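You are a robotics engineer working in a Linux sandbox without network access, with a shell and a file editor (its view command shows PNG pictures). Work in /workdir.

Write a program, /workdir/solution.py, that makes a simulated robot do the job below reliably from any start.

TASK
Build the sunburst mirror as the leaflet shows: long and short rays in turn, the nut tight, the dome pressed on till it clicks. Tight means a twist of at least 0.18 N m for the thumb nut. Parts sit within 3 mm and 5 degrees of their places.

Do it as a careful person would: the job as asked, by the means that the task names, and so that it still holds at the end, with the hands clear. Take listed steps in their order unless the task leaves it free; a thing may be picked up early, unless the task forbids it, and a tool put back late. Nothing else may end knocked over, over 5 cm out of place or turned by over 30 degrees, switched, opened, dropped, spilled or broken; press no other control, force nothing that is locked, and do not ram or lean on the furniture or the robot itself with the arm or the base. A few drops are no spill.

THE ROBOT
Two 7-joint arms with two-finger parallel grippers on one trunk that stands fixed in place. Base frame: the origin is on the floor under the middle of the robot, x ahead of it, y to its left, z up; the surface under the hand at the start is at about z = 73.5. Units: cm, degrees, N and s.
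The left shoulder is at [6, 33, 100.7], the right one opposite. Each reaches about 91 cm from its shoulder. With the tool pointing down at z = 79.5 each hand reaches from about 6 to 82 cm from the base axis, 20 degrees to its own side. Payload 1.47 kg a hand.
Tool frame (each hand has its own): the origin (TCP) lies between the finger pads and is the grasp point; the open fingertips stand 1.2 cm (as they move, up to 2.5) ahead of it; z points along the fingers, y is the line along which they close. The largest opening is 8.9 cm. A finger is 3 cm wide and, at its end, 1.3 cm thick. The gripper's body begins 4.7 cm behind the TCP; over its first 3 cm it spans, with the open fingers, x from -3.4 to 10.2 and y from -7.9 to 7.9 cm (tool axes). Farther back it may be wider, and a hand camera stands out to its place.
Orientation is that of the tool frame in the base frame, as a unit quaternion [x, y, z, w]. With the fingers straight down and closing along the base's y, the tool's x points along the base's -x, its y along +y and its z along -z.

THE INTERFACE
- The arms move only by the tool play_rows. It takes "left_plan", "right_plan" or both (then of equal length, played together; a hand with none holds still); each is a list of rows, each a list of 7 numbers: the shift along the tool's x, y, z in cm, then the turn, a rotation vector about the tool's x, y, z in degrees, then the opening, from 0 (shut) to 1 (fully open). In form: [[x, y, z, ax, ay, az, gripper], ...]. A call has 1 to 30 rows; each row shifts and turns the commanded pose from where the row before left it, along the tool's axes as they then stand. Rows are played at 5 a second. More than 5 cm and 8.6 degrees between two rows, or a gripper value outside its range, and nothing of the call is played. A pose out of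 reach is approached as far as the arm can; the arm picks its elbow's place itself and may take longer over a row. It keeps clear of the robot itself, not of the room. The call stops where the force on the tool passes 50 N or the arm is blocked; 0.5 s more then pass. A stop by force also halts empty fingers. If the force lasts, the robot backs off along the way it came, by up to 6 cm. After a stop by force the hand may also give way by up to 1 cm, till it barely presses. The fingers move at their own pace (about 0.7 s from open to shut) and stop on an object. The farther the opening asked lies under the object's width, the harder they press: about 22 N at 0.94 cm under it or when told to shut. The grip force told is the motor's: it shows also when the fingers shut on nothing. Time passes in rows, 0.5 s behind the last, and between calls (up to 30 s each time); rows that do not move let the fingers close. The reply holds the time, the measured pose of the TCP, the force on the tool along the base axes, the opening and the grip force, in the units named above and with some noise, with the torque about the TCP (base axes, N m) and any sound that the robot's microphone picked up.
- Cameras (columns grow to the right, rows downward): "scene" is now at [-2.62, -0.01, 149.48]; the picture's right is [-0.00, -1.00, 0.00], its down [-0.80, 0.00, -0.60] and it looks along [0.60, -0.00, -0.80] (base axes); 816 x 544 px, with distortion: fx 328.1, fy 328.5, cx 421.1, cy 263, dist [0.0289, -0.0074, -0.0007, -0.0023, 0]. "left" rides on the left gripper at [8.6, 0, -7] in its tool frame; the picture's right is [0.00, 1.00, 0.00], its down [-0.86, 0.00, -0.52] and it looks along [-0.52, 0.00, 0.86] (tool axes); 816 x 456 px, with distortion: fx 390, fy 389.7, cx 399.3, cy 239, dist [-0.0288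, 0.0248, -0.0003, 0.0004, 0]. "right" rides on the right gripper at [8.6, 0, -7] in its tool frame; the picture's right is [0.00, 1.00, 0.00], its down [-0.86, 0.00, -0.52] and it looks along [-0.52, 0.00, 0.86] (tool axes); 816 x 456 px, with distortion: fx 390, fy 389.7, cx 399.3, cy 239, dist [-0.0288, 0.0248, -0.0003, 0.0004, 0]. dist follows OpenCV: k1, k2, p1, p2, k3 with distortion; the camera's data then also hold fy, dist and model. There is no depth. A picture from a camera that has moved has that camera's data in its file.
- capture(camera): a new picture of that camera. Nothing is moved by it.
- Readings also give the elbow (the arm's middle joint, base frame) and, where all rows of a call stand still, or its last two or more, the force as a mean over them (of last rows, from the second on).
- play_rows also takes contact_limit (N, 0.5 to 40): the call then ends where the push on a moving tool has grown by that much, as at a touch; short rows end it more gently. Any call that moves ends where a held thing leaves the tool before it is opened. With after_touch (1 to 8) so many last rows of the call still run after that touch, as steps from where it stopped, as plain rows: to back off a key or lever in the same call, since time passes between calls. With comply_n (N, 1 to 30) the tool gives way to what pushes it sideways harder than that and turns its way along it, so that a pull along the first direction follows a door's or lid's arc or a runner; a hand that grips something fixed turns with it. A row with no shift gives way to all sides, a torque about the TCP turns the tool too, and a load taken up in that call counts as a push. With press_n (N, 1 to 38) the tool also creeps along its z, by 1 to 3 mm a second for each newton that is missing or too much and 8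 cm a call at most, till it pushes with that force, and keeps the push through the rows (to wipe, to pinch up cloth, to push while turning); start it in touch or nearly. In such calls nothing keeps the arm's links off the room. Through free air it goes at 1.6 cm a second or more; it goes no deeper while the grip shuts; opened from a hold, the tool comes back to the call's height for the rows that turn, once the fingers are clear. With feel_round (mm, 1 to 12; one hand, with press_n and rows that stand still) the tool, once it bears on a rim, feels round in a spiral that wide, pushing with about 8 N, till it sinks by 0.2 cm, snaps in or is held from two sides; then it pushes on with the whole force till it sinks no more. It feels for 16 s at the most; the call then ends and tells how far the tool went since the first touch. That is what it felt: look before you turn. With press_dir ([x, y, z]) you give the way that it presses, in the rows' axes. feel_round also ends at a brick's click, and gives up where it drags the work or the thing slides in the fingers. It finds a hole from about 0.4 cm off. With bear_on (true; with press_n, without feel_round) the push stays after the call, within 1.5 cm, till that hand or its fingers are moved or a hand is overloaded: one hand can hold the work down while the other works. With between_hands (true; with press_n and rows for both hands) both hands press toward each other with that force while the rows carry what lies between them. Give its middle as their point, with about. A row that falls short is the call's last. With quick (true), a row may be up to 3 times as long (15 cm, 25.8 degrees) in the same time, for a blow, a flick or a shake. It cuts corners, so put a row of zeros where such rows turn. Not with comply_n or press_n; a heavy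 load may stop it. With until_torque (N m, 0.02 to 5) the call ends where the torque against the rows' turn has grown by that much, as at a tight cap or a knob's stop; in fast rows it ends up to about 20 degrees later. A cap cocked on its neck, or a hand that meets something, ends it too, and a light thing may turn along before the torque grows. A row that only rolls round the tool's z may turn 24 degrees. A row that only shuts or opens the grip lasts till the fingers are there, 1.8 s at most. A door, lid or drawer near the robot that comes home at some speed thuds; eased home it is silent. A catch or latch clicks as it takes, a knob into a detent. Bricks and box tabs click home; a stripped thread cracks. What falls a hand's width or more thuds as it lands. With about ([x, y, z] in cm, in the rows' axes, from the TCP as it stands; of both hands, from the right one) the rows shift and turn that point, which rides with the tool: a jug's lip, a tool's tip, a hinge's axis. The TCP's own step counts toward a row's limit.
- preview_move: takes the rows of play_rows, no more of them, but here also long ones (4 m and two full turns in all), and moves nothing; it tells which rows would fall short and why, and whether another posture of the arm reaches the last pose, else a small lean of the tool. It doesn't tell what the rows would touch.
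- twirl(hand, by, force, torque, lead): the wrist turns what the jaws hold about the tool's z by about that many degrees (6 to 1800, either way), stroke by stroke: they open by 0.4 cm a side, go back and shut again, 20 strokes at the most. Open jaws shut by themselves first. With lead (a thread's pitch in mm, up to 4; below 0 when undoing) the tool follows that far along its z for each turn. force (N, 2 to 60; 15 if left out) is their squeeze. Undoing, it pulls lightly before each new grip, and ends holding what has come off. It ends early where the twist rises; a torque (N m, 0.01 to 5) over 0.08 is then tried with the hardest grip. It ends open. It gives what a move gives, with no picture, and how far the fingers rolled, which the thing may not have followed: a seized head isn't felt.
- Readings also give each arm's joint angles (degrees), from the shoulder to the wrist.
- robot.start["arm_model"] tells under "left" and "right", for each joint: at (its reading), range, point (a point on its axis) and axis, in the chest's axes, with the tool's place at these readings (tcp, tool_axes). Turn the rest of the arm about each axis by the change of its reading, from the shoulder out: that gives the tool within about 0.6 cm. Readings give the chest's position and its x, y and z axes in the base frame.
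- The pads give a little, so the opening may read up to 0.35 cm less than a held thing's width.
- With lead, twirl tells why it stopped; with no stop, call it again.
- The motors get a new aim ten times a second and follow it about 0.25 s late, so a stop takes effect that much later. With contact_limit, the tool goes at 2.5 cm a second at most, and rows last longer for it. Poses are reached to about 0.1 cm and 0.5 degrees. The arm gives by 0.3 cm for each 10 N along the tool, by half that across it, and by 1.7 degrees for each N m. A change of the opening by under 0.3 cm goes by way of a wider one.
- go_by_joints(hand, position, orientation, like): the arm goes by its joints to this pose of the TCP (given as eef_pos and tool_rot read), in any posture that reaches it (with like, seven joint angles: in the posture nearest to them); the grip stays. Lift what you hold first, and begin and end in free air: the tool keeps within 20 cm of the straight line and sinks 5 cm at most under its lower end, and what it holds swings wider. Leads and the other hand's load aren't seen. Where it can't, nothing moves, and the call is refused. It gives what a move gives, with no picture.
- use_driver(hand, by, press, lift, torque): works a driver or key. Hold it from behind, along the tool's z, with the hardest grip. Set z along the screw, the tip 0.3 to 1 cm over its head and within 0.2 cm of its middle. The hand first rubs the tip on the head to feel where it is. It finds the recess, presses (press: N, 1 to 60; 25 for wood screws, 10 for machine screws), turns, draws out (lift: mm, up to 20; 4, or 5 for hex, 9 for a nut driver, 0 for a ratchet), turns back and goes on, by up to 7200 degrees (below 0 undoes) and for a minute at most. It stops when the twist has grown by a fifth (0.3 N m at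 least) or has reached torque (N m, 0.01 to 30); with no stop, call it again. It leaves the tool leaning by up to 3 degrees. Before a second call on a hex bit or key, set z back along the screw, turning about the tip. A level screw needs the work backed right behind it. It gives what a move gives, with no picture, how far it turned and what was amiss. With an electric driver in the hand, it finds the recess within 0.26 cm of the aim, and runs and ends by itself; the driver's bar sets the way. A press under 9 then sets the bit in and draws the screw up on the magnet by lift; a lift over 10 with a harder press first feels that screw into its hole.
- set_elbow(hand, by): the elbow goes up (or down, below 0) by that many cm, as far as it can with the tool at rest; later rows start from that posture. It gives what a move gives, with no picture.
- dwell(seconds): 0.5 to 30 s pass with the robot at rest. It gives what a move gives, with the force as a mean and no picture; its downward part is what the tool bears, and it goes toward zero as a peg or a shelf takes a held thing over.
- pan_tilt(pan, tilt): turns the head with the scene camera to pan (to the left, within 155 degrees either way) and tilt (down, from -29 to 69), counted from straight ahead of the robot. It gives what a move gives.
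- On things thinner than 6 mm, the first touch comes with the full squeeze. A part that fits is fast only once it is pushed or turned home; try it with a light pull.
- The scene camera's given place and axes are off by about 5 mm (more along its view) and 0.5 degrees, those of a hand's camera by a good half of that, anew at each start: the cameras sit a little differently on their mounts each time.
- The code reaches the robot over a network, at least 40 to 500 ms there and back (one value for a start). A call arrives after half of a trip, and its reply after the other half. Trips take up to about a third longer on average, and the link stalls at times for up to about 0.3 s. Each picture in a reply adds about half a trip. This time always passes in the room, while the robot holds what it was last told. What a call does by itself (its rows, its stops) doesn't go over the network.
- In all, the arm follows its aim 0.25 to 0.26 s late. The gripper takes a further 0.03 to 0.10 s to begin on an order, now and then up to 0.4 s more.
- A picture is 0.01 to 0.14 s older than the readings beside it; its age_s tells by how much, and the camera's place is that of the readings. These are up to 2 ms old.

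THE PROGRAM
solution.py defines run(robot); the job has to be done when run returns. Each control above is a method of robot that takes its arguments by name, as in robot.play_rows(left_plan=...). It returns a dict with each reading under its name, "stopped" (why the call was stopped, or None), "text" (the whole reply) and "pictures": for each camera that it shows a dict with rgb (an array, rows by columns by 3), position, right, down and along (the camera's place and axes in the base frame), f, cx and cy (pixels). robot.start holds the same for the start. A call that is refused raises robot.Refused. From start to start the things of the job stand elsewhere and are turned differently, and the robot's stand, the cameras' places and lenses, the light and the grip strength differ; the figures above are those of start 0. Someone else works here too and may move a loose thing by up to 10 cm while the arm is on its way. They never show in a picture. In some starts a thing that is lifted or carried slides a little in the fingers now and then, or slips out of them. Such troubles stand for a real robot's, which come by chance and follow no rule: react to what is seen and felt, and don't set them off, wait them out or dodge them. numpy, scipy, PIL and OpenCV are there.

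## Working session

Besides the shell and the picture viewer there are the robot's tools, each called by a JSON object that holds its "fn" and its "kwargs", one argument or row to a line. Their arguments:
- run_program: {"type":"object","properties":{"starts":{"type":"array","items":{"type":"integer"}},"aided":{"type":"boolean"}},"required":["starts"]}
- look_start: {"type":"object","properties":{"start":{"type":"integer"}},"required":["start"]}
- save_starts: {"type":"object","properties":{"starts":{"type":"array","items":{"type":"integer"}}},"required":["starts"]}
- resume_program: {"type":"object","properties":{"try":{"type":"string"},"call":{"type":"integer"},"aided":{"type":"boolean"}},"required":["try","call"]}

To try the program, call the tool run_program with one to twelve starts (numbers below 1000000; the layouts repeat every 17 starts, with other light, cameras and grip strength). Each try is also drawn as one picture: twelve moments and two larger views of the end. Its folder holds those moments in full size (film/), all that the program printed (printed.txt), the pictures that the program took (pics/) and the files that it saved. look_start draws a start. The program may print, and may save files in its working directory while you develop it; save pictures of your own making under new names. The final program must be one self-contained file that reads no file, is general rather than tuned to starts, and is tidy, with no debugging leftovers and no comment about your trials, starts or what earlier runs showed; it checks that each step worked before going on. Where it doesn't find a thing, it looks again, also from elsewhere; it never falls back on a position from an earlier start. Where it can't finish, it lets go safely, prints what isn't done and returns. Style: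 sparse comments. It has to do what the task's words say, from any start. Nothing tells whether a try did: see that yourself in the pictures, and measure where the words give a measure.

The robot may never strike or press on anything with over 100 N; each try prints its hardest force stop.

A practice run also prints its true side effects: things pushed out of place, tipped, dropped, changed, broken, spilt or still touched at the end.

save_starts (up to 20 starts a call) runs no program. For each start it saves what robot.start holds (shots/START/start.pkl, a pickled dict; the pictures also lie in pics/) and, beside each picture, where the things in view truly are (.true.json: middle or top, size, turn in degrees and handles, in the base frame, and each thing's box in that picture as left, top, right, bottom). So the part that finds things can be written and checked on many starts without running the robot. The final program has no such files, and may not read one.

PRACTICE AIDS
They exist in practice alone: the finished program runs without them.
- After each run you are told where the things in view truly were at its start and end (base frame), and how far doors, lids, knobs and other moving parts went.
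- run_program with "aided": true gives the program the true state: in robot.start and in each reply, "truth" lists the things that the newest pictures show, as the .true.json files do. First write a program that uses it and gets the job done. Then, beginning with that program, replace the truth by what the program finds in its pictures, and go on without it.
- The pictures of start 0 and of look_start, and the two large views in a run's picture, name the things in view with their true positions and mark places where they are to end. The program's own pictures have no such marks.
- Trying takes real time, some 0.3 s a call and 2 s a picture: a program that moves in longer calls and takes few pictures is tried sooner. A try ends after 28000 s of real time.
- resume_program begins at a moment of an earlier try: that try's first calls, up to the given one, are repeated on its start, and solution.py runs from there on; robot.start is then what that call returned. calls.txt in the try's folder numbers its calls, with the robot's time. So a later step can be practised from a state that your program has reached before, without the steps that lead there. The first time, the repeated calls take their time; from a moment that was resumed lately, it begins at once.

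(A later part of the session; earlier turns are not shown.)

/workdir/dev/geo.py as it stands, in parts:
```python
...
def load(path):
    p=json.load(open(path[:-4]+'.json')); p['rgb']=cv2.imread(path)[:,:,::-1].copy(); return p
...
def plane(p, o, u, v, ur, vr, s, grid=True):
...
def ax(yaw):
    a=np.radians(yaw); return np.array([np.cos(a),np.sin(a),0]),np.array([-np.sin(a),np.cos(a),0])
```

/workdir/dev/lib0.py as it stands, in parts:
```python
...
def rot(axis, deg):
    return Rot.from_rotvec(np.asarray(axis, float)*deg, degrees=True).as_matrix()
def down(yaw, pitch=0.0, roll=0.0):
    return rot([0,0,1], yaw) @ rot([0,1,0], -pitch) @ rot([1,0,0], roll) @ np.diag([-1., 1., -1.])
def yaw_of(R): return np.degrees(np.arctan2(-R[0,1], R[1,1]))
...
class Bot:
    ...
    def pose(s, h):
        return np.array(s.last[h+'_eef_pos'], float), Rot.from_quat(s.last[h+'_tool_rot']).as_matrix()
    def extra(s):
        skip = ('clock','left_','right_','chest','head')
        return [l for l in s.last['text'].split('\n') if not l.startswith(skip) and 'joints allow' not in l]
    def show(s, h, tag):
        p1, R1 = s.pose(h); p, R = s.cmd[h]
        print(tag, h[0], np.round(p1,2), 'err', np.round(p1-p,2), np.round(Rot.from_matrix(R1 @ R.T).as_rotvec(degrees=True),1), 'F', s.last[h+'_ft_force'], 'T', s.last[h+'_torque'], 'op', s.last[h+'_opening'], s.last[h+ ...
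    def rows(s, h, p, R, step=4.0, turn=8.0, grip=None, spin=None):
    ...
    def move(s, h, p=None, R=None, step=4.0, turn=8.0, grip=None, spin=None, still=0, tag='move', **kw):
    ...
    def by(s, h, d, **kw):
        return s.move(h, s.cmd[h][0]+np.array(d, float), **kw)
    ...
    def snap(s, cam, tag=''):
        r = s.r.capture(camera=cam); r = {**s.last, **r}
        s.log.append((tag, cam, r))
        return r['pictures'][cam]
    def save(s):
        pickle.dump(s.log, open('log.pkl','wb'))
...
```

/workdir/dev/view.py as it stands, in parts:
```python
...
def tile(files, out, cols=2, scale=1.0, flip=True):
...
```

View /workdir/tmp/a.png

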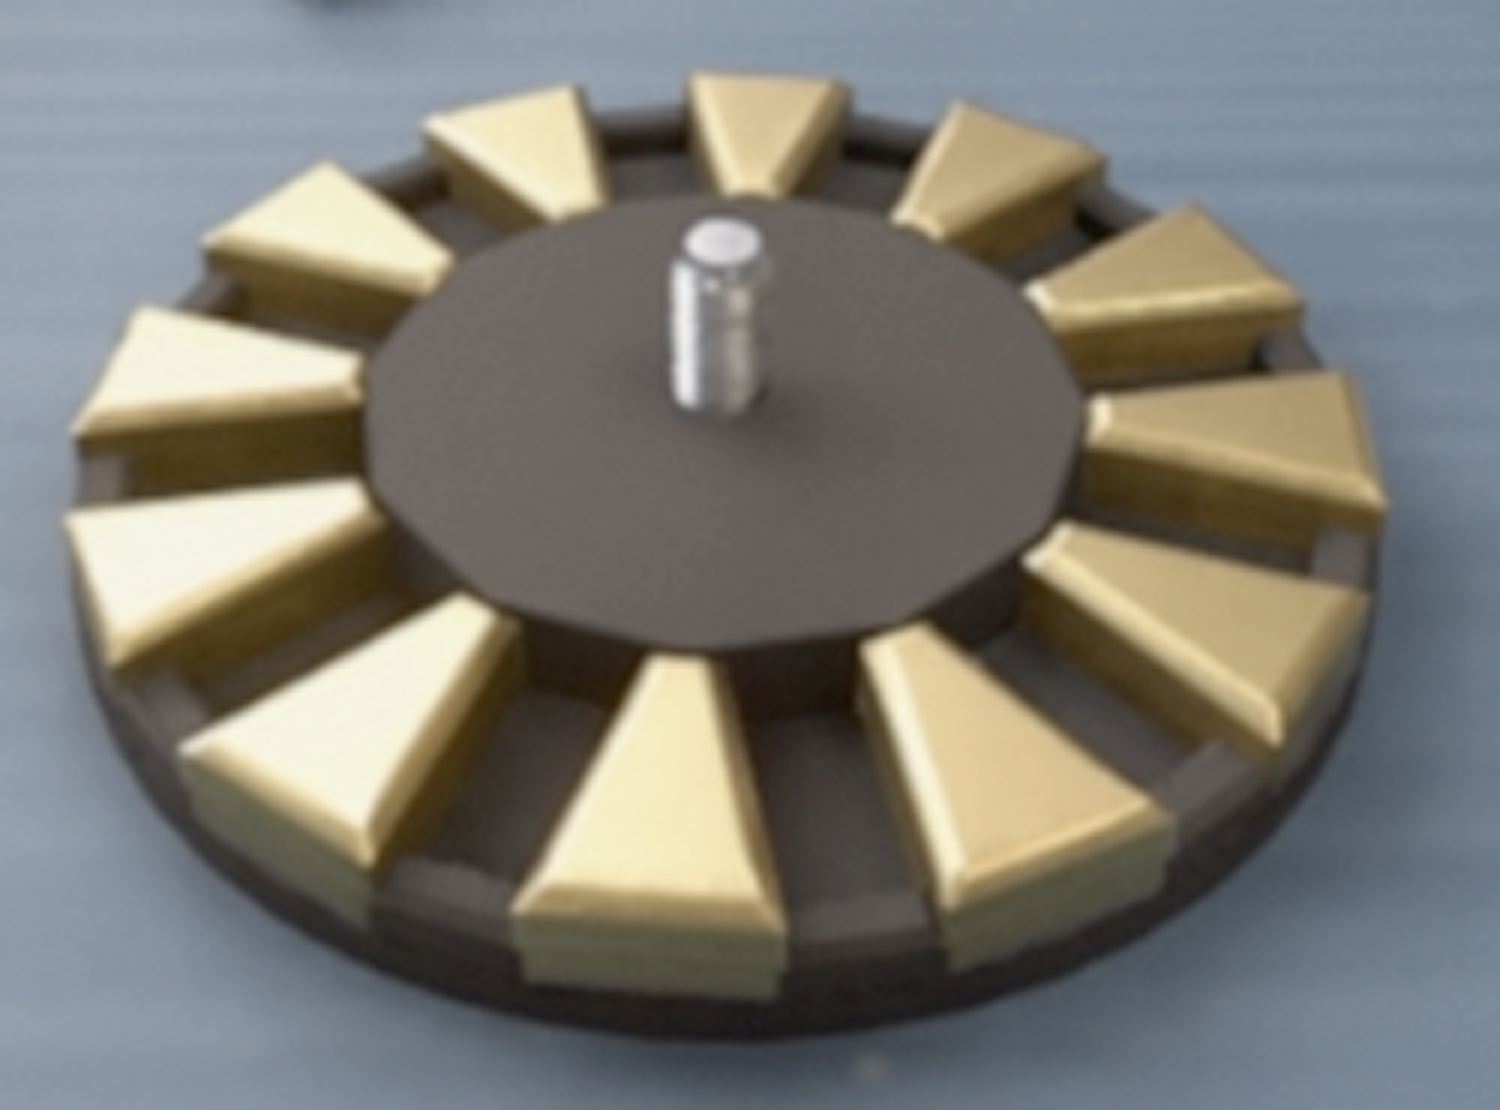

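View /workdir/tmp/c.png

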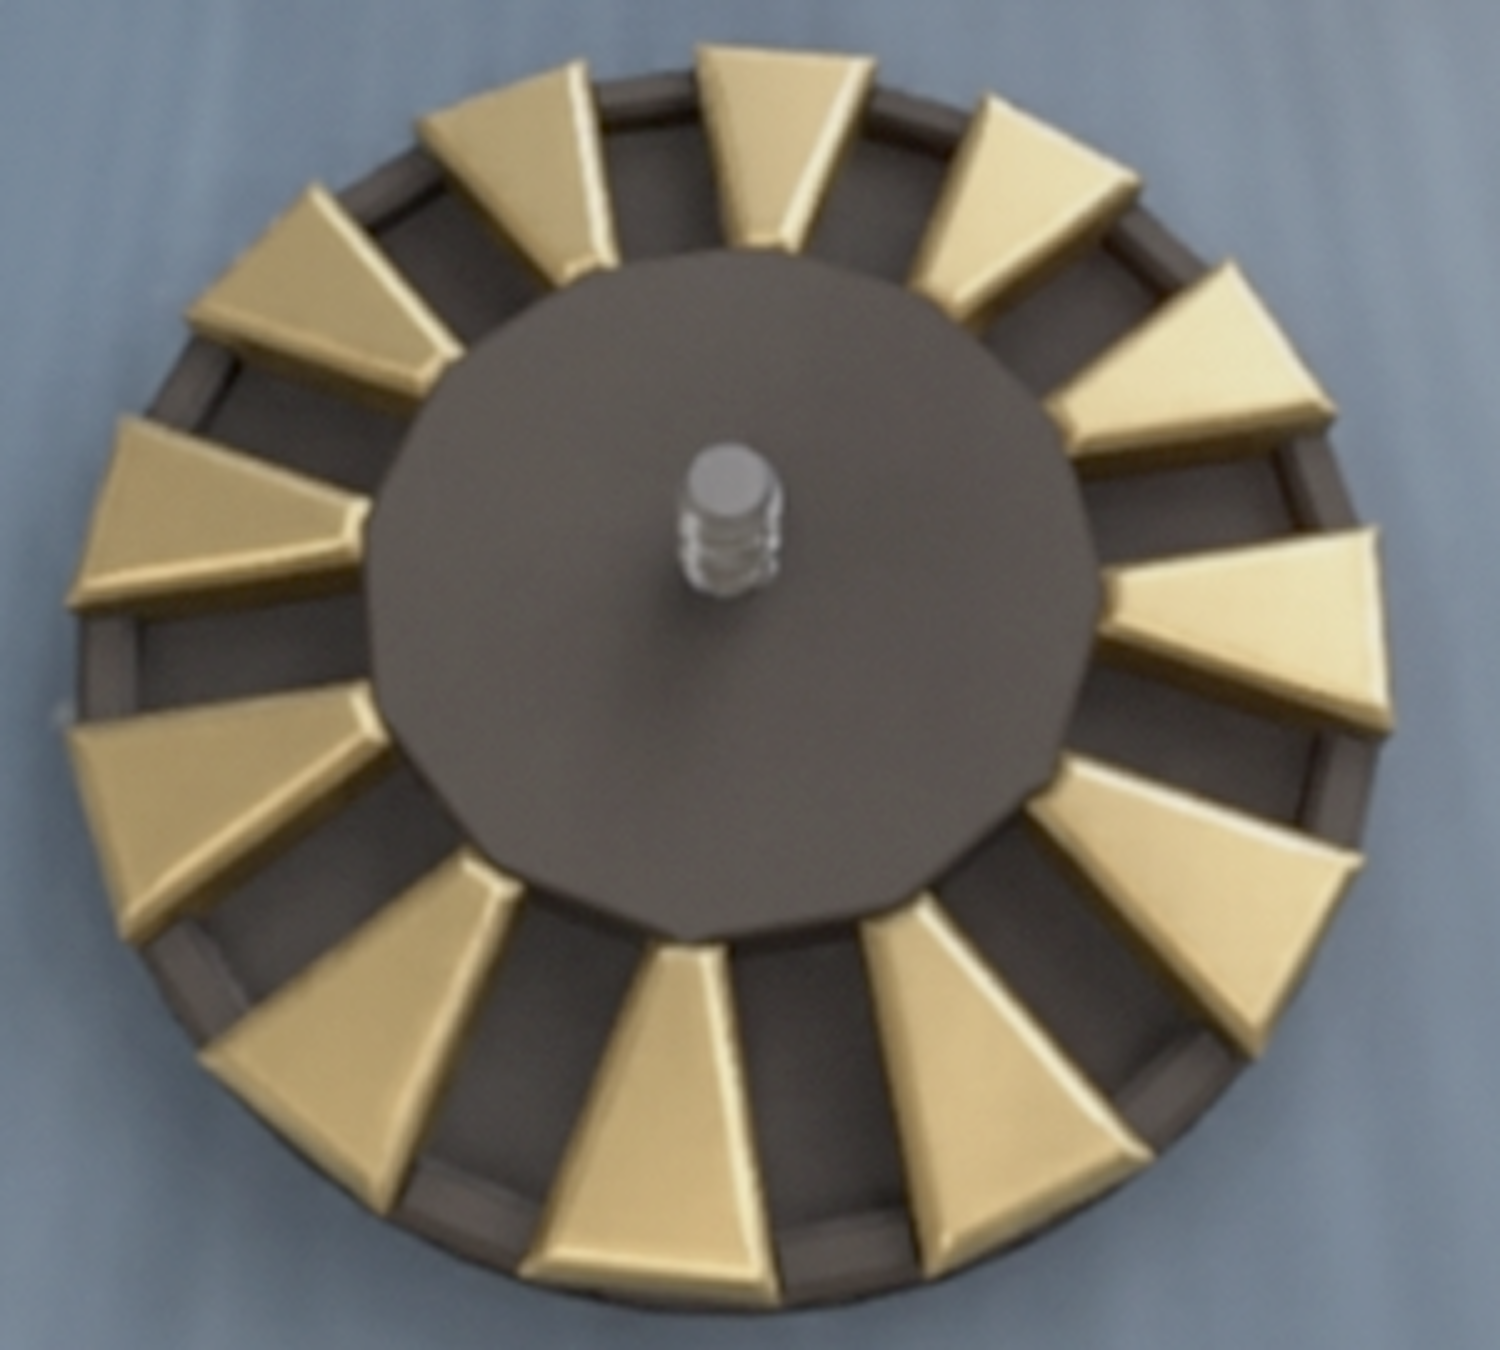

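```bash
cd /workdir; cat > dev/t_hub.py <<'EOF'
import numpy as np, cv2, pickle, sys
from scipy.spatial.transform import Rotation as Rot
from scipy.optimize import least_squares
np.set_printoptions(suppress=True, precision=3, linewidth=200)
def rz(a):
    c,s=np.cos(np.radians(a)),np.sin(np.radians(a)); return np.array([[c,-s,0],[s,c,0],[0,0,1.]])
class View:
    def __init__(s,p,fix=np.zeros(6)):
        s.p=p; s.rgb=p['rgb']; s.set(fix)
    def set(s,fix):
        p=s.p; A=np.array([p['right'],p['down'],p['along']],float); u,_,v=np.linalg.svd(A); A=u@v
        s.pos=np.array(p['position'])+fix[:3]@A; s.A=Rot.from_rotvec(fix[3:6],degrees=True).as_matrix()@A
        s.fs=1+(fix[6] if len(fix)>6 else 0)
        return s
    def proj(s,P):
        p=s.p; q=(P-s.pos)@s.A.T
        x=q[...,0]/q[...,2]; y=q[...,1]/q[...,2]
        k1,k2,p1,p2,k3=p['dist']; r2=x*x+y*y; d=1+k1*r2+k2*r2*r2
        return np.stack([s.fs*p['f']*(x*d+2*p1*x*y+p2*(r2+2*x*x))+p['cx'],s.fs*p['fy']*(y*d+p1*(r2+2*y*y)+2*p2*x*y)+p['cy']],-1)
def hub_edges(w=0.55,ro=5.35,z=1.2):
    P=[];N=[];K=[]
    for k in range(12):
        R=rz(30*k)
        for sg in (1,-1):
            for r in np.linspace(3.4,5.1,7):
                P.append(R@[r,sg*w,z]); N.append(R@[0,-sg,0]); K.append(0)
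        R=rz(30*k+15)
        for t in np.linspace(-.55,.55,5):
            P.append(R@[ro,t,z]); N.append(R@[1,0,0]); K.append(1)
    return np.array(P),np.array(N),np.array(K)
def measure(v,P,N,L,chan):
    uv=v.proj(P); T=np.cross(N,[0,0,1]); t=v.proj(P+.01*T)-uv; t/=np.linalg.norm(t,axis=1)[:,None]
    n=np.stack([t[:,1],-t[:,0]],1); n*=np.sign(((v.proj(P+.01*N)-uv)*n).sum(1))[:,None]
    s=np.arange(-L-1,L+1.01,.25)
    prof=0
    for o in (-1.5,0,1.5):
        q=(uv[:,None]+s[None,:,None]*n[:,None]+o*t[:,None]).astype(np.float32)
        prof=prof+cv2.remap(chan,q[...,0],q[...,1],cv2.INTER_CUBIC)/3
    g=prof[:,:-8]-prof[:,8:]; s=s[4:-4]
    i=np.clip(g.argmax(1),1,len(s)-2); r=np.arange(len(P))
    a,b,c=g[r,i-1],g[r,i],g[r,i+1]
    off=s[i]+.25*np.clip(.5*(a-c)/np.minimum(a-2*b+c,-1e-6),-1,1)
    return uv+off[:,None]*n,n,b
log=pickle.load(open('runs/005_start0/log.pkl','rb'))
for hand in ('left','right'):
  for mode in ('R','logR','RB'):
    V=[View(r['pictures'][hand]) for t,c,r in log if t=='hub' and c==hand]
    def ch(v):
        f=v.rgb.astype(np.float32)
        return f[...,0] if mode=='R' else (100*np.log(f[...,0]+10) if mode=='logR' else 100*np.log((f[...,0]+10)/(f[...,2]+10)))
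    x=np.array([0,0,0,0,0,0, 55,2.2,-81, .55,5.35,1.2])
    def world(x):
        P,N,K=hub_edges(*x[9:12]); R=rz(x[8]); return P@R.T+[x[6],x[7],73.5],N@R.T,K
    for L in (9,6,4,3,3):
        P,N,K=world(x); M=[measure(v.set(x[:6]),P,N,L,ch(v)) for v in V]
        face=[((v.pos-P)*N).sum(1)/(v.pos-P)[:,2] for v in V]
        def res(x):
            P,N,K=world(x)
            return np.concatenate([((v.set(x[:6]).proj(P)-m[0])*m[1]).sum(1)*((m[2]>15)&(f<.1)) for v,m,f in zip(V,M,face)])
        o=least_squares(res,x,loss='cauchy',f_scale=.5); x=o.x
    r=res(x); print(hand,mode,x,'rms',np.sqrt(np.mean(r[r!=0]**2)),np.median(abs(r[r!=0])))
    for v,m,f in zip(V,M,face):
        def r1(y):
            xx=x.copy(); xx[6:9]+=y; P,N,K=world(xx); return ((v.set(x[:6]).proj(P)-m[0])*m[1]).sum(1)*((m[2]>15)&(f<.1))
        print('   ',least_squares(r1,np.zeros(3),loss='cauchy',f_scale=.5).x,end='')
    print()
    F=np.concatenate(face); P,N,K=world(x); rr=np.concatenate([((v.set(x[:6]).proj(P)-m[0])*m[1]).sum(1) for v,m in zip(V,M)]); KK=np.tile(K,len(V))
    for k in (0,1):
        print('  kind',k,[(round(a,1),round(float(np.median(rr[(F>a)&(F<a+.2)&(KK==k)])),2)) for a in np.arange(-.8,.8,.2).tolist() if ((F>a)&(F<a+.2)&(KK==k)).sum()>5])
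EOF
python3 dev/t_hub.py
```

```text
left R [  0.052  -0.263  -0.15    0.124  -0.043  -0.229  54.997   2.154 -80.906   0.607   5.408   1.133] rms 0.7972158864619598 0.32585469154756475
    [ 0.003  0.001 -0.093]    [ 0.001  0.003 -0.075]    [ 0.001 -0.005 -0.173]    [-0.01  -0.006  0.155]    [ 0.015 -0.009  0.227]    [-0.011  0.     0.226]    [-0.005 -0.008  0.129]
  kind 0 [(-0.6, -0.05), (-0.4, 0.02), (-0.2, -0.1), (-0.0, -0.39), (0.2, -0.52), (0.4, -0.29)]
  kind 1 [(-0.8, -0.06), (-0.6, 0.11), (-0.4, 0.09), (-0.2, -0.05), (-0.0, -0.23)]
left logR [ -0.011  -0.345  -0.125   0.283  -0.247  -0.145  54.986   2.109 -80.757   0.53    5.486   1.002] rms 0.7619884185674519 0.30005888203090925
    [-0.011  0.006  0.056]    [0.005 0.005 0.011]    [ 0.001 -0.003 -0.084]    [-0.003  0.003  0.065]    [0.016 0.005 0.091]    [ 0.001 -0.001  0.018]    [ 0.005 -0.019 -0.02 ]
  kind 0 [(-0.6, -0.07), (-0.4, 0.04), (-0.2, 0.03), (-0.0, -0.04), (0.2, 0.11), (0.4, 0.2)]
  kind 1 [(-0.8, -0.28), (-0.6, 0.15), (-0.4, 0.57), (-0.2, 0.34), (-0.0, -0.4)]
left RB [  0.037  -0.244  -0.111  -0.015  -0.065  -0.336  54.998   2.123 -80.999   0.456   5.517   1.007] rms 0.537123598101826 0.28209971509112897
    [-0.003  0.005 -0.064]    [ 0.001  0.006 -0.126]    [ 0.003 -0.01   0.   ]    [-0.007  0.001  0.088]    [0.021 0.001 0.091]    [-0.002  0.002  0.034]    [-0.002 -0.018  0.024]
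  kind 0 [(-0.6, -0.24), (-0.4, -0.01), (-0.2, 0.04), (-0.0, -0.26), (0.2, -0.93), (0.4, -2.41)]
  kind 1 [(-0.8, -0.19), (-0.6, 0.11), (-0.4, 0.22), (-0.2, 0.13), (-0.0, -1.4)]
right R [ -0.073   0.179  -0.661   0.053  -0.002  -0.489  55.015   2.196 -80.743   0.6     5.447   1.204] rms 0.747248800074584 0.3384393388815519
    [-0.014  0.007 -0.079]    [ 0.011 -0.011  0.009]    [-0.011  0.008 -0.052]    [-0.025 -0.001  0.053]    [ 0.017 -0.021  0.171]    [0.011 0.007 0.092]    [-0.002  0.007 -0.161]
  kind 0 [(-0.6, -0.32), (-0.4, 0.07), (-0.2, 0.16), (-0.0, -0.25), (0.2, -0.3), (0.4, -0.18)]
  kind 1 [(-0.8, -0.21), (-0.6, 0.12), (-0.4, 0.06), (-0.2, 0.08), (-0.0, -0.21)]
right logR [ -0.058   0.135  -0.673   0.174   0.01   -0.453  54.999   2.174 -80.703   0.536   5.499   1.149] rms 0.593404410984338 0.32741645705733674
    [-0.012  0.     0.044]    [ 0.009 -0.02  -0.   ]    [ 0.003  0.006 -0.02 ]    [-0.012  0.002  0.083]    [ 0.02  -0.014  0.095]    [0.007 0.01  0.005]    [-0.006  0.007 -0.102]
  kind 0 [(-0.6, -0.07), (-0.4, 0.06), (-0.2, 0.03), (-0.0, 0.12), (0.2, 0.19), (0.4, 0.4)]
  kind 1 [(-0.8, -0.25), (-0.6, 0.26), (-0.4, 0.23), (-0.2, 0.47), (-0.0, -0.36)]
right RB [ -0.072   0.202  -0.669   0.011  -0.029  -0.372  55.008   2.169 -80.604   0.45    5.547   1.173] rms 0.5192690518273668 0.3005820405520248
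    [-0.017  0.01  -0.058]    [ 0.009 -0.011 -0.006]    [-0.005  0.004  0.009]    [-0.013 -0.004  0.012]    [ 0.018 -0.022  0.073]    [0.011 0.009 0.023]    [ 0.002  0.005 -0.047]
  kind 0 [(-0.6, -0.19), (-0.4, 0.03), (-0.2, 0.08), (-0.0, -0.21), (0.2, -0.72), (0.4, -1.57)]
  kind 1 [(-0.8, -0.25), (-0.6, 0.21), (-0.4, 0.2), (-0.2, 0.2), (-0.0, -1.49)]
```

```bash
cd /workdir; cat >> dev/geo.py <<'EOF'
from scipy.spatial.transform import Rotation as Rot
FIX={'left':np.array([0.0,-0.26,-0.06,0.1,-0.1,-0.23]),'right':np.array([-0.065,0.16,-0.68,0.1,0,-0.45])}
def cal(path,fix=None):
    p=load(path); fix=FIX['left' if 'left' in path else 'right'] if fix is None else fix
    A=np.array([p['right'],p['down'],p['along']],float)
    p['position']=np.array(p['position'])+fix[:3]@A
    p['right'],p['down'],p['along']=Rot.from_rotvec(fix[3:6],degrees=True).as_matrix()@A
    return p
EOF
python3 -c "
import sys; sys.path.insert(0,'dev')
from geo import *
P='runs/003_start0/pics/'
L=[plane(cal(P+'038_left.png'),[56.2,34.9,74.8],*ax(-89),(-6,6),(-1.6,1.6),130),
plane(cal(P+'040_left.png'),np.array([56.2,34.9,73.5])-0.5*ax(-89)[1],ax(-89)[0],[0,0,1],(-6,6),(-.6,2.2),130),
plane(cal(P+'020_right.png'),[43.7,-17.4,74.8],*ax(-112),(-6,6),(-1.5,1.5),130),
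plane(cal(P+'022_right.png'),np.array([43.7,-17.4,73.5])-0.5*ax(-112)[1],ax(-112)[0],[0,0,1],(-6,6),(-.6,2.2),130)]
cv2.imwrite('tmp/b.png',np.vstack(L))
L=[np.hstack([plane(cal(P+'042_left.png'),[70.4,40.8,74.9],*ax(-90),(-6,6),(-6,6),65),plane(cal(P+'045_left.png'),[70.4,40.8,73.5],ax(-90)[0],[0,0,1],(-6,6),(-6,6),65)]),
np.hstack([plane(cal(P+'022_right.png'),[49.3,-8.6,73.5],ax(-90+10)[0],[0,0,1],(-3,3),(-2,4),130),plane(cal(P+'022_right.png'),[44.8,-24,73.5],ax(-90-40)[0],[0,0,1],(-3,3),(-2,4),130)])]
cv2.imwrite('tmp/a.png',np.vstack(L))
"
```

```text
(no output)
```

View /workdir/tmp/b.png

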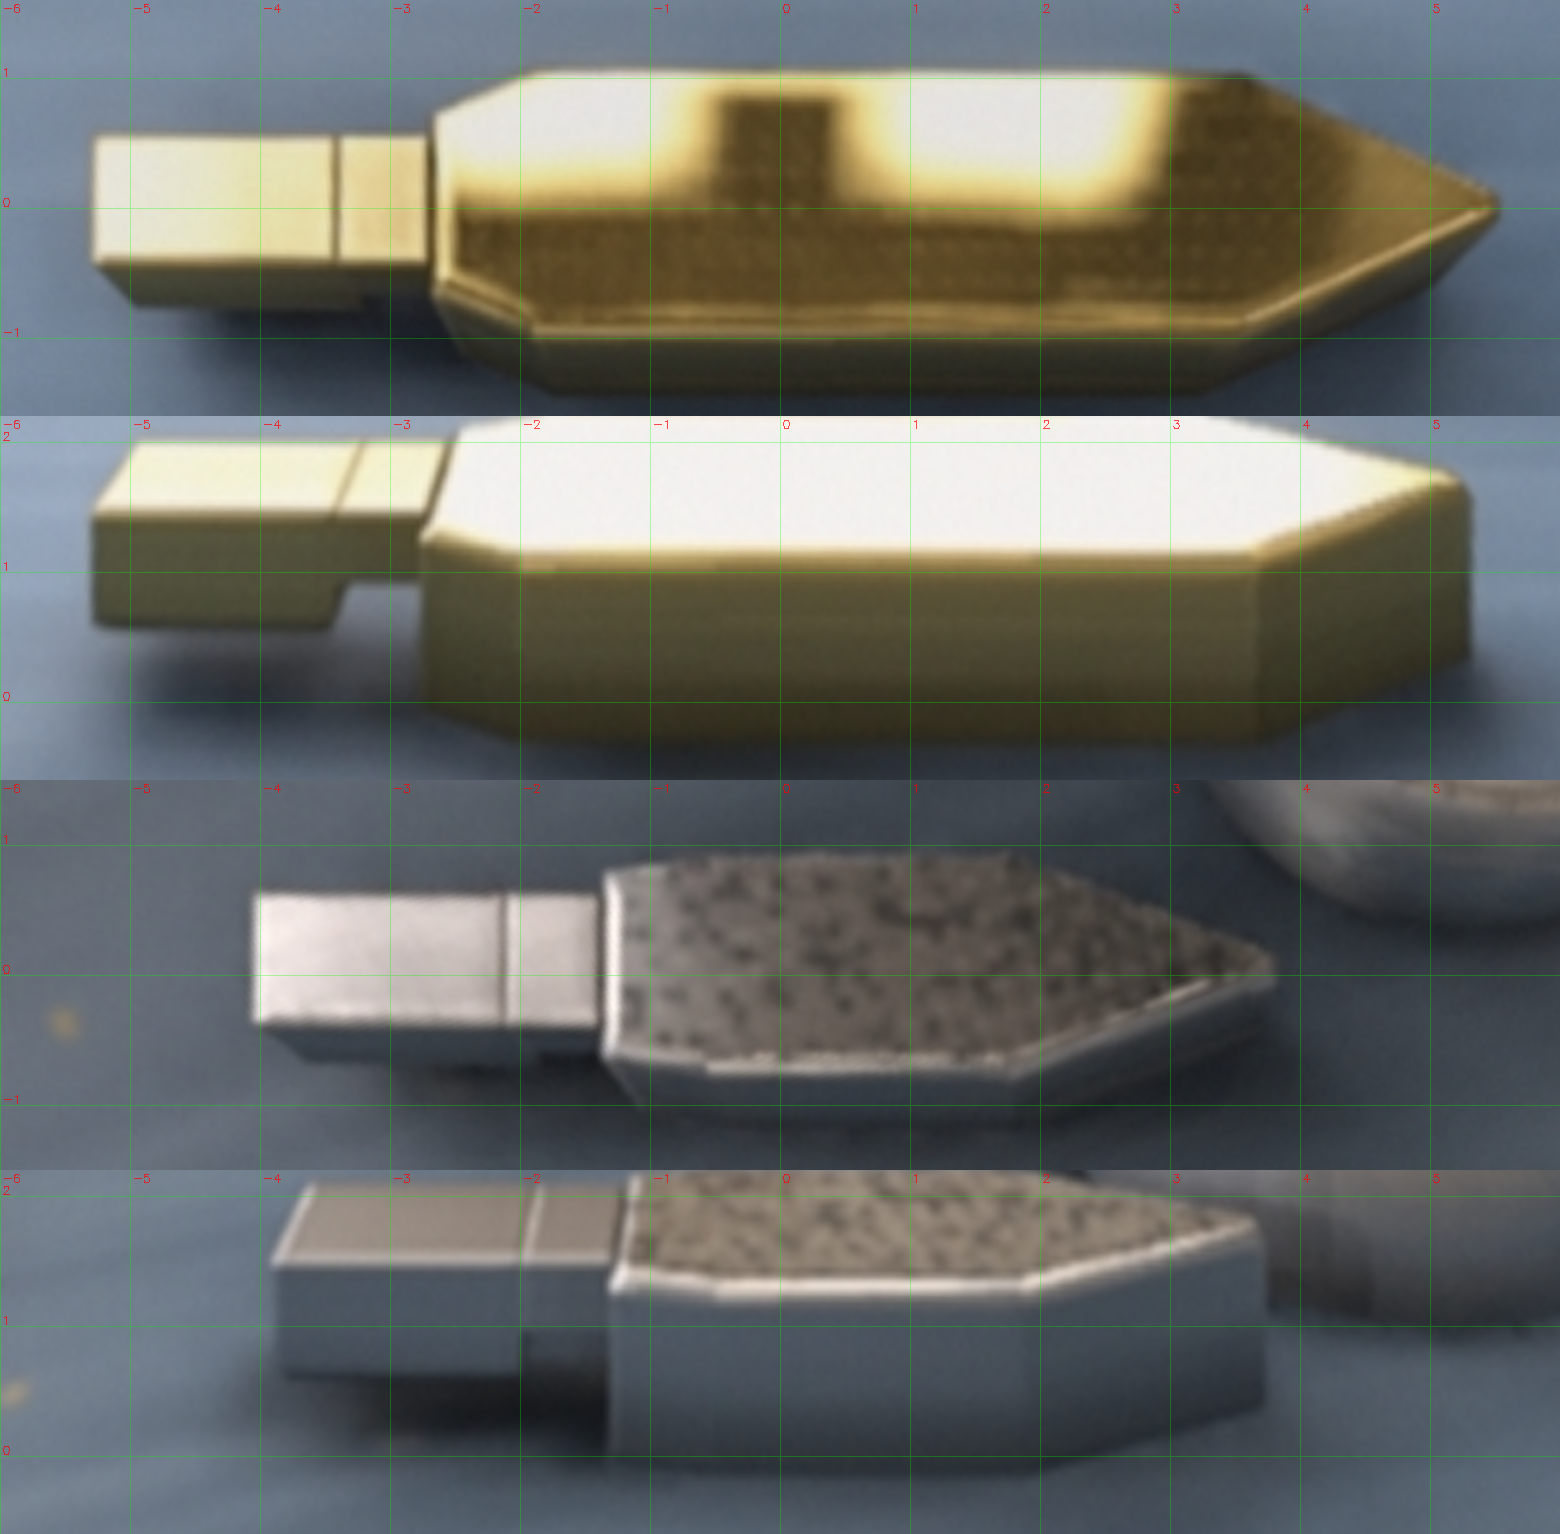

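View /workdir/tmp/a.png

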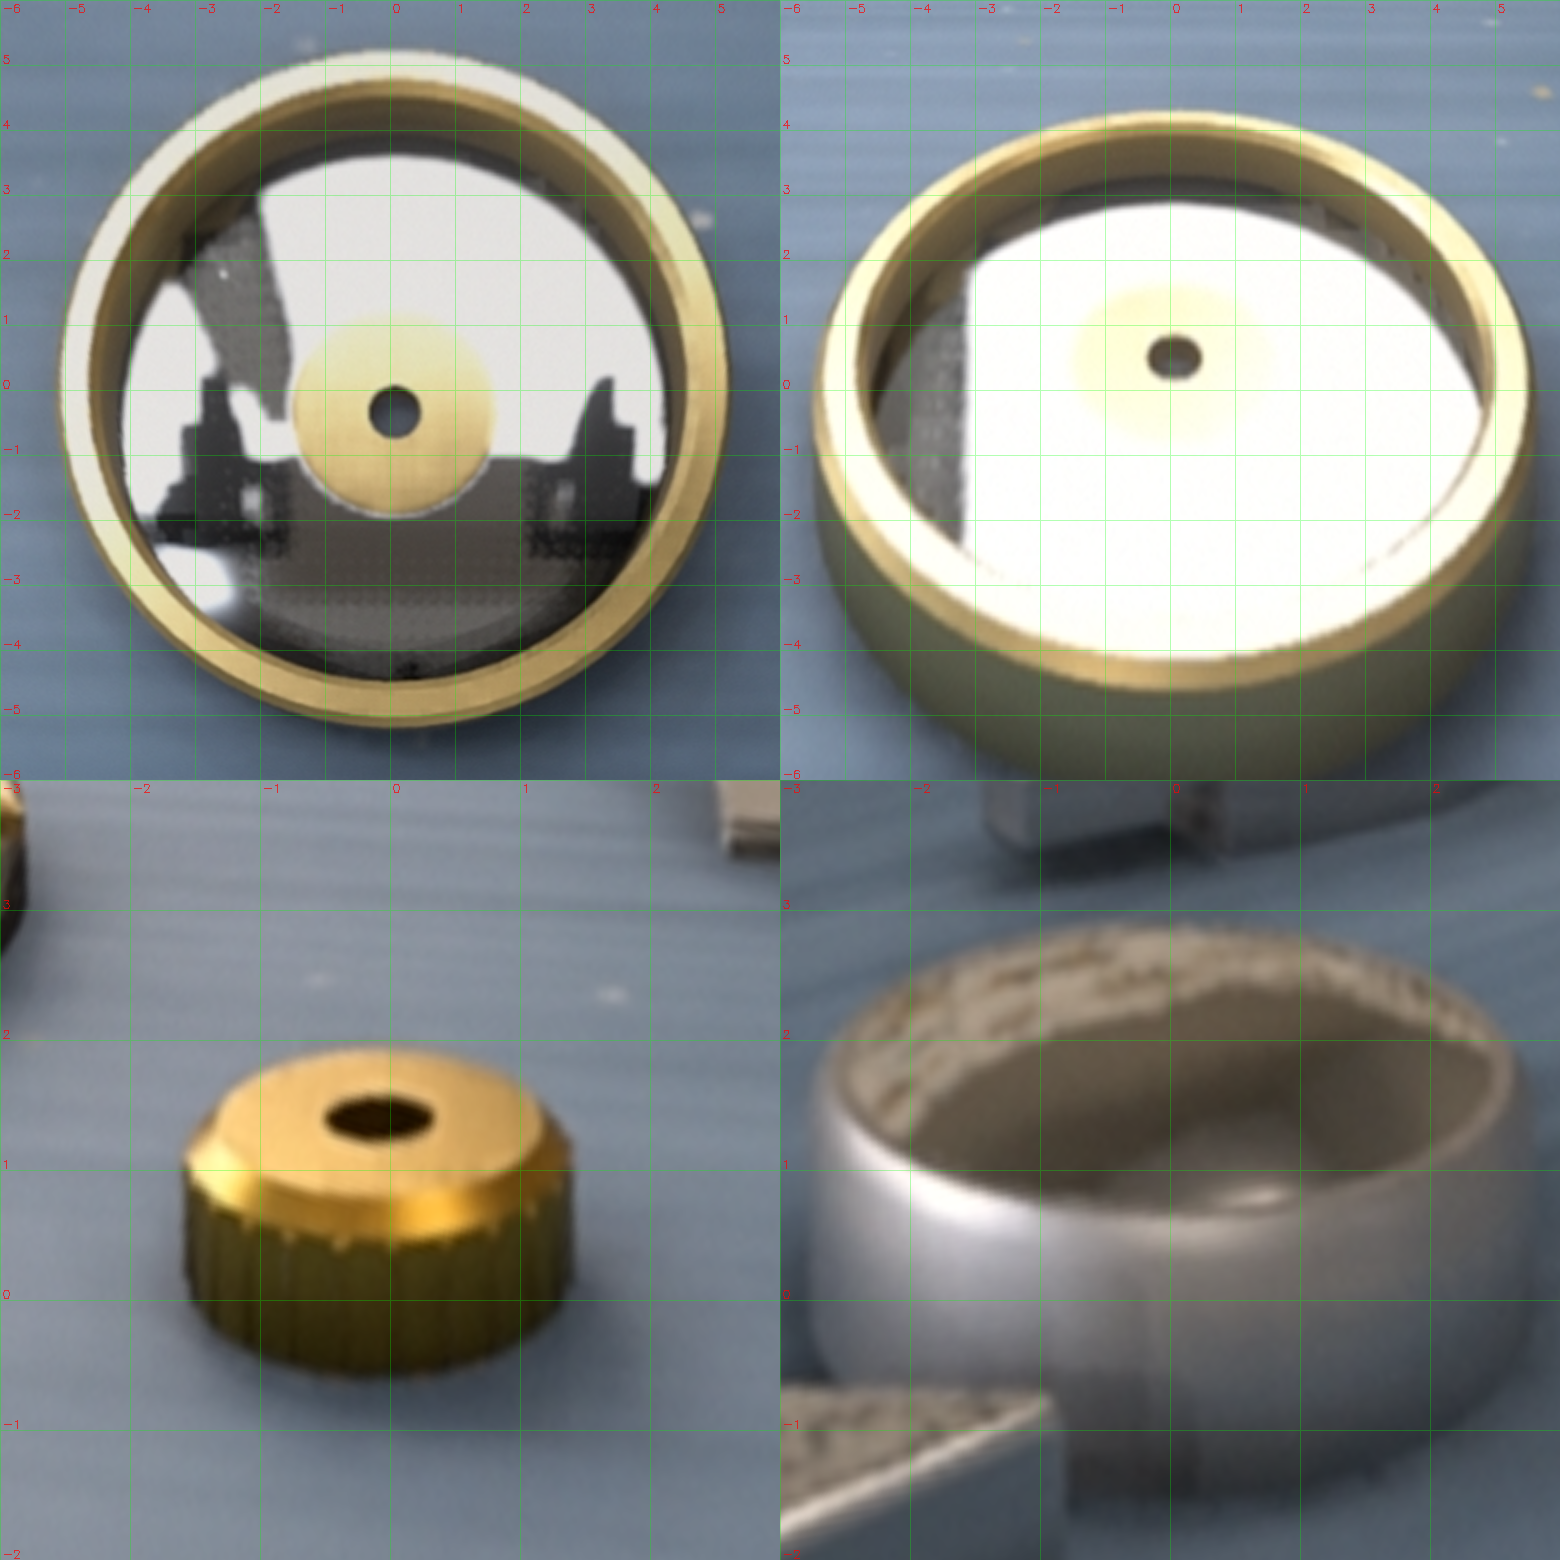

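```bash
cd /workdir; cat > dev/vis0.py <<'EOF'
from scipy.optimize import least_squares
FIX={'left':np.array([0.0,-0.26,-0.06,0.1,-0.1,-0.23]),'right':np.array([-0.065,0.16,-0.68,0.1,0,-0.45])}
def rz(a): return rot([0,0,1],a)
class View:
    def __init__(s,p,fix=np.zeros(6)):
        s.p=p; s.rgb=p['rgb']; s.set(fix); s.log=np.log(p['rgb'].astype(np.float32)+10)
    def set(s,fix):
        p=s.p; A=np.array([p['right'],p['down'],p['along']],float); u,_,v=np.linalg.svd(A); A=u@v
        s.pos=np.array(p['position'])+fix[:3]@A; s.A=Rot.from_rotvec(fix[3:6],degrees=True).as_matrix()@A
        return s
    def proj(s,P):
        p=s.p; q=(P-s.pos)@s.A.T
        x=q[...,0]/q[...,2]; y=q[...,1]/q[...,2]
        k1,k2,p1,p2,k3=p['dist']; r2=x*x+y*y; d=1+k1*r2+k2*r2*r2
        return np.stack([p['f']*(x*d+2*p1*x*y+p2*(r2+2*x*x))+p['cx'],p['fy']*(y*d+p1*(r2+2*y*y)+2*p2*x*y)+p['cy']],-1)
def hub_edges(w=0.54,ro=5.5,z=1.1):
    P=[];N=[]
    for k in range(12):
        R=rz(30*k)
        for sg in (1,-1):
            for r in np.linspace(3.4,5.1,7):
                P.append(R@[r,sg*w,z]); N.append(R@[0,-sg,0])
        R=rz(30*k+15)
        for t in np.linspace(-.55,.55,5):
            P.append(R@[ro,t,z]); N.append(R@[1,0,0])
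    return np.array(P),np.array(N)
def measure(v,P,N,L,signed):
    uv=v.proj(P); T=np.cross(N,[0,0,1]); t=v.proj(P+.01*T)-uv; t/=np.linalg.norm(t,axis=1)[:,None]
    n=np.stack([t[:,1],-t[:,0]],1); n*=np.sign(((v.proj(P+.01*N)-uv)*n).sum(1))[:,None]
    s=np.arange(-L-1,L+1.01,.25); prof=0
    for o in (-1.5,0,1.5):
        q=(uv[:,None]+s[None,:,None]*n[:,None]+o*t[:,None]).astype(np.float32)
        prof=prof+cv2.remap(v.log,q[...,0],q[...,1],cv2.INTER_CUBIC,borderMode=cv2.BORDER_REPLICATE)/3
    g=prof[:,:-8]-prof[:,8:]; s=s[4:-4]
    g=g[...,0] if signed else np.linalg.norm(g,axis=-1)
    i=np.clip(g.argmax(1),1,len(s)-2); r=np.arange(len(P))
    a,b,c=g[r,i-1],g[r,i],g[r,i+1]
    off=s[i]+.25*np.clip(.5*(a-c)/np.minimum(a-2*b+c,-1e-6),-1,1)
    ok=(uv[:,0]>5)&(uv[:,0]<810)&(uv[:,1]>5)&(uv[:,1]<450)&(b>.15)
    return uv+off[:,None]*n,n,ok
def fit(v,E,x,z,signed=True,Ls=(9,6,4,3)):
    P0,N0=E; x=np.array(x,float)
    W=lambda x:(P0@rz(x[2]).T+[x[0],x[1],z],N0@rz(x[2]).T)
    for L in Ls:
        m=measure(v,*W(x),L,signed)
        res=lambda x:((v.proj(W(x)[0])-m[0])*m[1]).sum(1)[m[2]]
        x=least_squares(res,x,loss='cauchy',f_scale=.7).x
    return x,float((abs(res(x))<1).sum()/len(P0))
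def ray_edges(long):
    pts=[(0,0),(0,.49),(2.65,.49),(2.65,.7)]+([(3.4,1.05),(8.9,1.05),(10.85,.08)] if long else [(3.45,.83),(5.8,.83),(7.75,.08)])
    P=[];N=[]
    for (a,b) in zip(pts,pts[1:]):
        a=np.array(a);b=np.array(b);l=np.linalg.norm(b-a);d=(b-a)/l
        if l<.3: continue
        n=max(3,int(l/.25))
        for t in (np.arange(n)+.5)/n:
            q=a+t*(b-a)*(0.8 if a[1]==0 else 1)
            for sg in (1,-1):
                P.append([q[0],sg*q[1],1.4 if q[0]<2.65 else 1.3]); N.append([-d[1],sg*d[0],0])
    return np.array(P),np.array(N)
def unit(a): return np.array([np.cos(np.radians(a)),np.sin(np.radians(a)),0])
def truth(b,name,near):
    T=[t for t in b.r.capture(camera='scene')['truth'] if name in t['name']]
    t=min(T,key=lambda t:np.hypot(t['centre'][0]-near[0],t['centre'][1]-near[1]))
    return t
EOF
python3 - <<'EOF'
s=open('/workdir/dev/lib0.py').read()
s=s.replace("s.last['stopped'] or '', s.extra() or '')","[e[:170].replace('the force on the tool changed by as much as was asked; the commanded pose now lies on the row\\'s line, as far along as the tool got','TOUCH') for e in s.extra()] or '')")
open('/workdir/dev/lib0.py','w').write(s)
EOF
cat > dev/e3.py <<'EOF'
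def run(robot):
    b = Bot(robot); L='left'; Rr='right'
    b.move(Rr, [30,-48,104], down(-90))
    c=np.array([47.8,22.3,0]); yaw=136; o=c-5.4*unit(yaw); G=4.9; ZG=76.28
    b.move(L, o+(G+2)*unit(yaw)+[0,0,84], down(yaw), grip=.42)
    v=View(b.snap(L,'ray'),FIX[L]); x,q=fit(v,ray_edges(True),[o[0],o[1],yaw],73.5,False); print('ray',x,q)
    yaw=x[2]; o=np.array([x[0],x[1],0])
    b.move(L, o+G*unit(yaw)+[0,0,78.5], down(yaw))
    b.move(L, o+G*unit(yaw)+[0,0,ZG], step=.5, contact_limit=6)
    b.snap(L,'open')
    b.move(L, grip=0, still=3, tag='grip'); z0=b.pose(L)[0][2]
    b.snap(L,'gripped')
    b.by(L,[0,0,3.2],still=2,tag='lift')
    def inhand(v):
        p,R=b.pose(L); y=yaw_of(R); o=p-G*unit(y)
        P,N=ray_edges(True); k=P[:,0]<3.4
        x,q=fit(v,(P[k],N[k]),[o[0],o[1],y],73.5+p[2]-z0,False,(8,4,3))
        d=rz(-y)@[x[0]-p[0],x[1]-p[1],0]
        print('inhand',np.round(d[:2],3),round(x[2]-y,2),q); return x
    inhand(View(b.snap(L,'lifted'),FIX[L]))
    hub=np.array([55,2.17,-80.8]); k=7; E=hub_edges()
    def target(dx,dy,h):
        a=hub[2]+30*k
        return np.array([hub[0],hub[1],z0+h])+(3.075+G+dx)*unit(a)+dy*unit(a+90), down(a)
    b.move(L,*target(0,0,3.2))
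    hub,q=fit(View(b.snap(L,'hub'),FIX[L]),E,hub,73.5); print('hub',hub,q)
    for dx,dy in ((0,0),(0,.08),(0,-.08),(0,.15),(0,-.15),(0,.22),(.08,0),(-.08,0),(.15,0),(-.15,0),(.25,0),(0,0)):
        print('=====',dx,dy)
        b.move(L,*target(dx,dy,1.1))
        v=View(b.snap(L,'hover'),FIX[L]); hub,q=fit(v,E,hub,73.5); x=inhand(v); a=hub[2]+30*k
        print('hub',np.round(hub,3),q,'tang in slot frame',np.round(rz(-a)@[x[0]-hub[0],x[1]-hub[1],0]-[3.075,0,0],3),round(x[2]-a,2))
        b.by(L,[0,0,-1.4],step=.15,contact_limit=5,tag='down')
        print('   height',round(b.pose(L)[0][2]-z0,2))
        v=View(b.snap(L,'in'),FIX[L]); hub,q=fit(v,E,hub,73.5); x=inhand(v); a=hub[2]+30*k
        print('hub',np.round(hub,3),q,'tang in slot frame',np.round(rz(-a)@[x[0]-hub[0],x[1]-hub[1],0]-[3.075,0,0],3),round(x[2]-a,2))
        b.by(L,[0,0,1.1],step=.5)
    b.by(L,[0,0,-1.4],step=.15,contact_limit=5,tag='down')
    b.move(L, grip=.3, still=3); b.by(L,[0,0,6]); b.snap(L,'done')
    b.save()
EOF
cat dev/lib0.py dev/vis0.py dev/e3.py > solution.py
```

```text
(no output)
```

{"fn": "run_program", "kwargs": {
  "starts": [0],
  "aided": true
}}

```text
start 0: the program ran to its end; ended at 95 s after 76 calls; force stops 0; side effects: none; picture: runs/006_start0/film.png
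truly, at the start (base frame, cm): slotted mirror hub middle [55.0, 2.2, 74.9], turned -81.0 degrees; long gold ray middle [59.9, 13.8, 74.2], turned 8.0 degrees; short silver ray middle [43.7, -17.4, 74.2], turned -112.0 degrees; long gold ray middle [47.8, 22.3, 74.2], turned 136.0 degrees; short silver ray middle [43.8, -36.8, 74.2], turned 32.0 degrees; long gold ray middle [46.8, 32.3, 74.2], turned -11.0 degrees; short silver ray middle [36.2, -27.4, 74.2], turned 90.0 degrees; long gold ray middle [56.2, 34.9, 74.2], turned -89.0 degrees; short silver ray middle [44.8, 0.7, 74.2], turned 69.0 degrees; long gold ray middle [69.7, 6.4, 74.2], turned 170.0 degrees; short silver ray middle [38.4, 2.8, 74.2], turned -68.0 degrees; long gold ray middle [76.0, 22.9, 74.2], turned -171.0 degrees; short silver ray middle [52.1, -31.9, 74.2], turned -98.0 degrees; round mirror bezel middle [70.4, 40.8, 74.2], turned -119.0 degrees; thumb nut middle [49.3, -8.6, 74.1], turned 120.0 degrees; mirror dome middle [53.0, -20.8, 74.6], turned 110.0 degrees
truly, at the end (base frame, cm): slotted mirror hub middle [54.7, 2.2, 74.9], turned -80.0 degrees; long gold ray middle [59.9, 13.8, 74.2], turned 8.0 degrees; short silver ray middle [43.7, -17.4, 74.2], turned -112.0 degrees; long gold ray middle [49.2, 8.7, 74.2], turned 130.0 degrees; short silver ray middle [43.8, -36.8, 74.2], turned 32.0 degrees; long gold ray middle [46.8, 32.3, 74.2], turned -11.0 degrees; short silver ray middle [36.2, -27.4, 74.2], turned 90.0 degrees; long gold ray middle [56.2, 34.9, 74.2], turned -89.0 degrees; short silver ray middle [44.8, 0.7, 74.2], turned 69.0 degrees; long gold ray middle [69.7, 6.4, 74.2], turned 170.0 degrees; short silver ray middle [38.4, 2.8, 74.2], turned -68.0 degrees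; short silver ray middle [52.1, -31.9, 74.2], turned -98.0 degrees; round mirror bezel middle [70.4, 40.8, 74.2], turned -119.0 degrees; thumb nut middle [49.3, -8.6, 74.1], turned 120.0 degrees; mirror dome middle [53.0, -20.8, 74.6], turned 110.0 degrees; black mirror tile middle [42.8, -49.8, 74.2], turned 80.0 degrees
  0.   ] 0.37
move l [49.64  8.27 78.09] err [-0.02  0.03  0.02] [0. 0. 0.] F [0.4, -0.4, 0.3] T [0.0, -0.01, -0.02] op 2.08 22.0 j [ 33  22  -4 121   3  36 -22] el [ 20.  24. 126.] t 77.3 
===== 0.25 0
move l [49.45  8.54 77.51] err [-0.02  0.07  0.04] [-0.1  0.  -0.3] F [-0.7, 0.3, 0.3] T [-0.04, 0.01, -0.01] op 2.08 22.0 j [ 33  23  -4 122   3  35 -23] el [ 20.  24. 126.] t 78.2 
inhand [-4.896 -0.045] -0.02 0.84375
hub [ 54.745   2.159 -80.09 ] 0.32456140350877194 tang in slot frame [ 0.32  -0.049  0.   ] -0.34
down l [49.5   8.45 76.73] err [ 0.03 -0.02  0.66] [-0.1  0.  -0.3] F [0.4, 0.7, -0.2] T [0.0, -0.02, 0.0] op 2.08 22.2 j [ 33  24  -4 122   3  34 -23] el [ 20.  24. 125.] t 80.8 ['stopped in row 7 (left hand): TOUCH']
   height 0.36
inhand [-4.872 -0.045] 0.22 0.75
hub [ 54.721   2.177 -79.978] 0.2412280701754386 tang in slot frame [ 0.214 -0.044  0.   ] -0.21
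move l [49.49  8.46 77.89] err [-0.01  0.01  0.06] [ 0.1 -0.2  0. ] F [0.7, 0.0, -0.7] T [0.0, -0.05, 0.0] op 2.08 21.6 j [ 33  22  -4 122   3  36 -23] el [ 20.  25. 126.] t 82.5 
===== 0 0
move l [49.58  8.37 77.46] err [-0.01  0.09 -0.01] [0.5 0.  0.1] F [0.0, -0.9, 0.4] T [0.0, 0.02, -0.02] op 2.08 21.7 j [ 34  23  -4 121   2  36 -22] el [ 20.  24. 126.] t 83.4 
inhand [-4.852 -0.015] -0.07 0.8125
hub [ 54.738   2.172 -79.919] 0.27631578947368424 tang in slot frame [ 0.136 -0.06   0.   ] -0.06
down l [49.62  8.25 76.35] err [ 0.03 -0.03  0.28] [ 0.2 -0.1  0.1] F [-0.6, 1.2, 0.2] T [0.0, -0.03, -0.01] op 2.08 21.8 j [ 33  25  -4 121   2  34 -22] el [ 20.  24. 125.] t 87.0 ['stopped in row 10 (left hand): TOUCH']
   height -0.02
inhand [-4.865 -0.003] 0.19 0.8125
hub [ 54.695   2.178 -80.062] 0.2894736842105263 tang in slot frame [-0.027 -0.023  0.   ] 0.35
move l [49.59  8.29 77.49] err [-0.03  0.04  0.04] [0. 0. 0.] F [0.9, 0.1, 0.3] T [0.02, 0.02, 0.0] op 2.08 22.1 j [ 33  23  -4 121   2  36 -22] el [ 20.  24. 125.] t 88.8 
down l [49.55  8.28 76.35] err [-0.07  0.03  0.3 ] [0. 0. 0.] F [-0.4, -0.3, -0.1] T [0.0, -0.01, 0.01] op 2.08 21.9 j [ 33  25  -4 122   2  34 -22] el [ 20.  24. 125.] t 91.7 ['stopped in row 10 (left hand): TOUCH']
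move l [49.56  8.28 76.35] err [0.01 0.   0.  ] [0. 0. 0.] F [-0.5, -0.3, 0.3] T [0.01, -0.02, -0.01] op 2.74 0.0 j [ 33  25  -4 122   2  34 -22] el [ 20.  24. 125.] t 93.4 
move l [49.58  8.23 82.3 ] err [ 0.03 -0.05 -0.05] [-0.2 -0.1 -0. ] F [0.0, 0.1, 0.6] T [-0.02, 0.0, -0.01] op 2.74 0.1 j [ 33  17  -4 120   1  42 -21] el [ 18.  26. 127.] t 94.6
```

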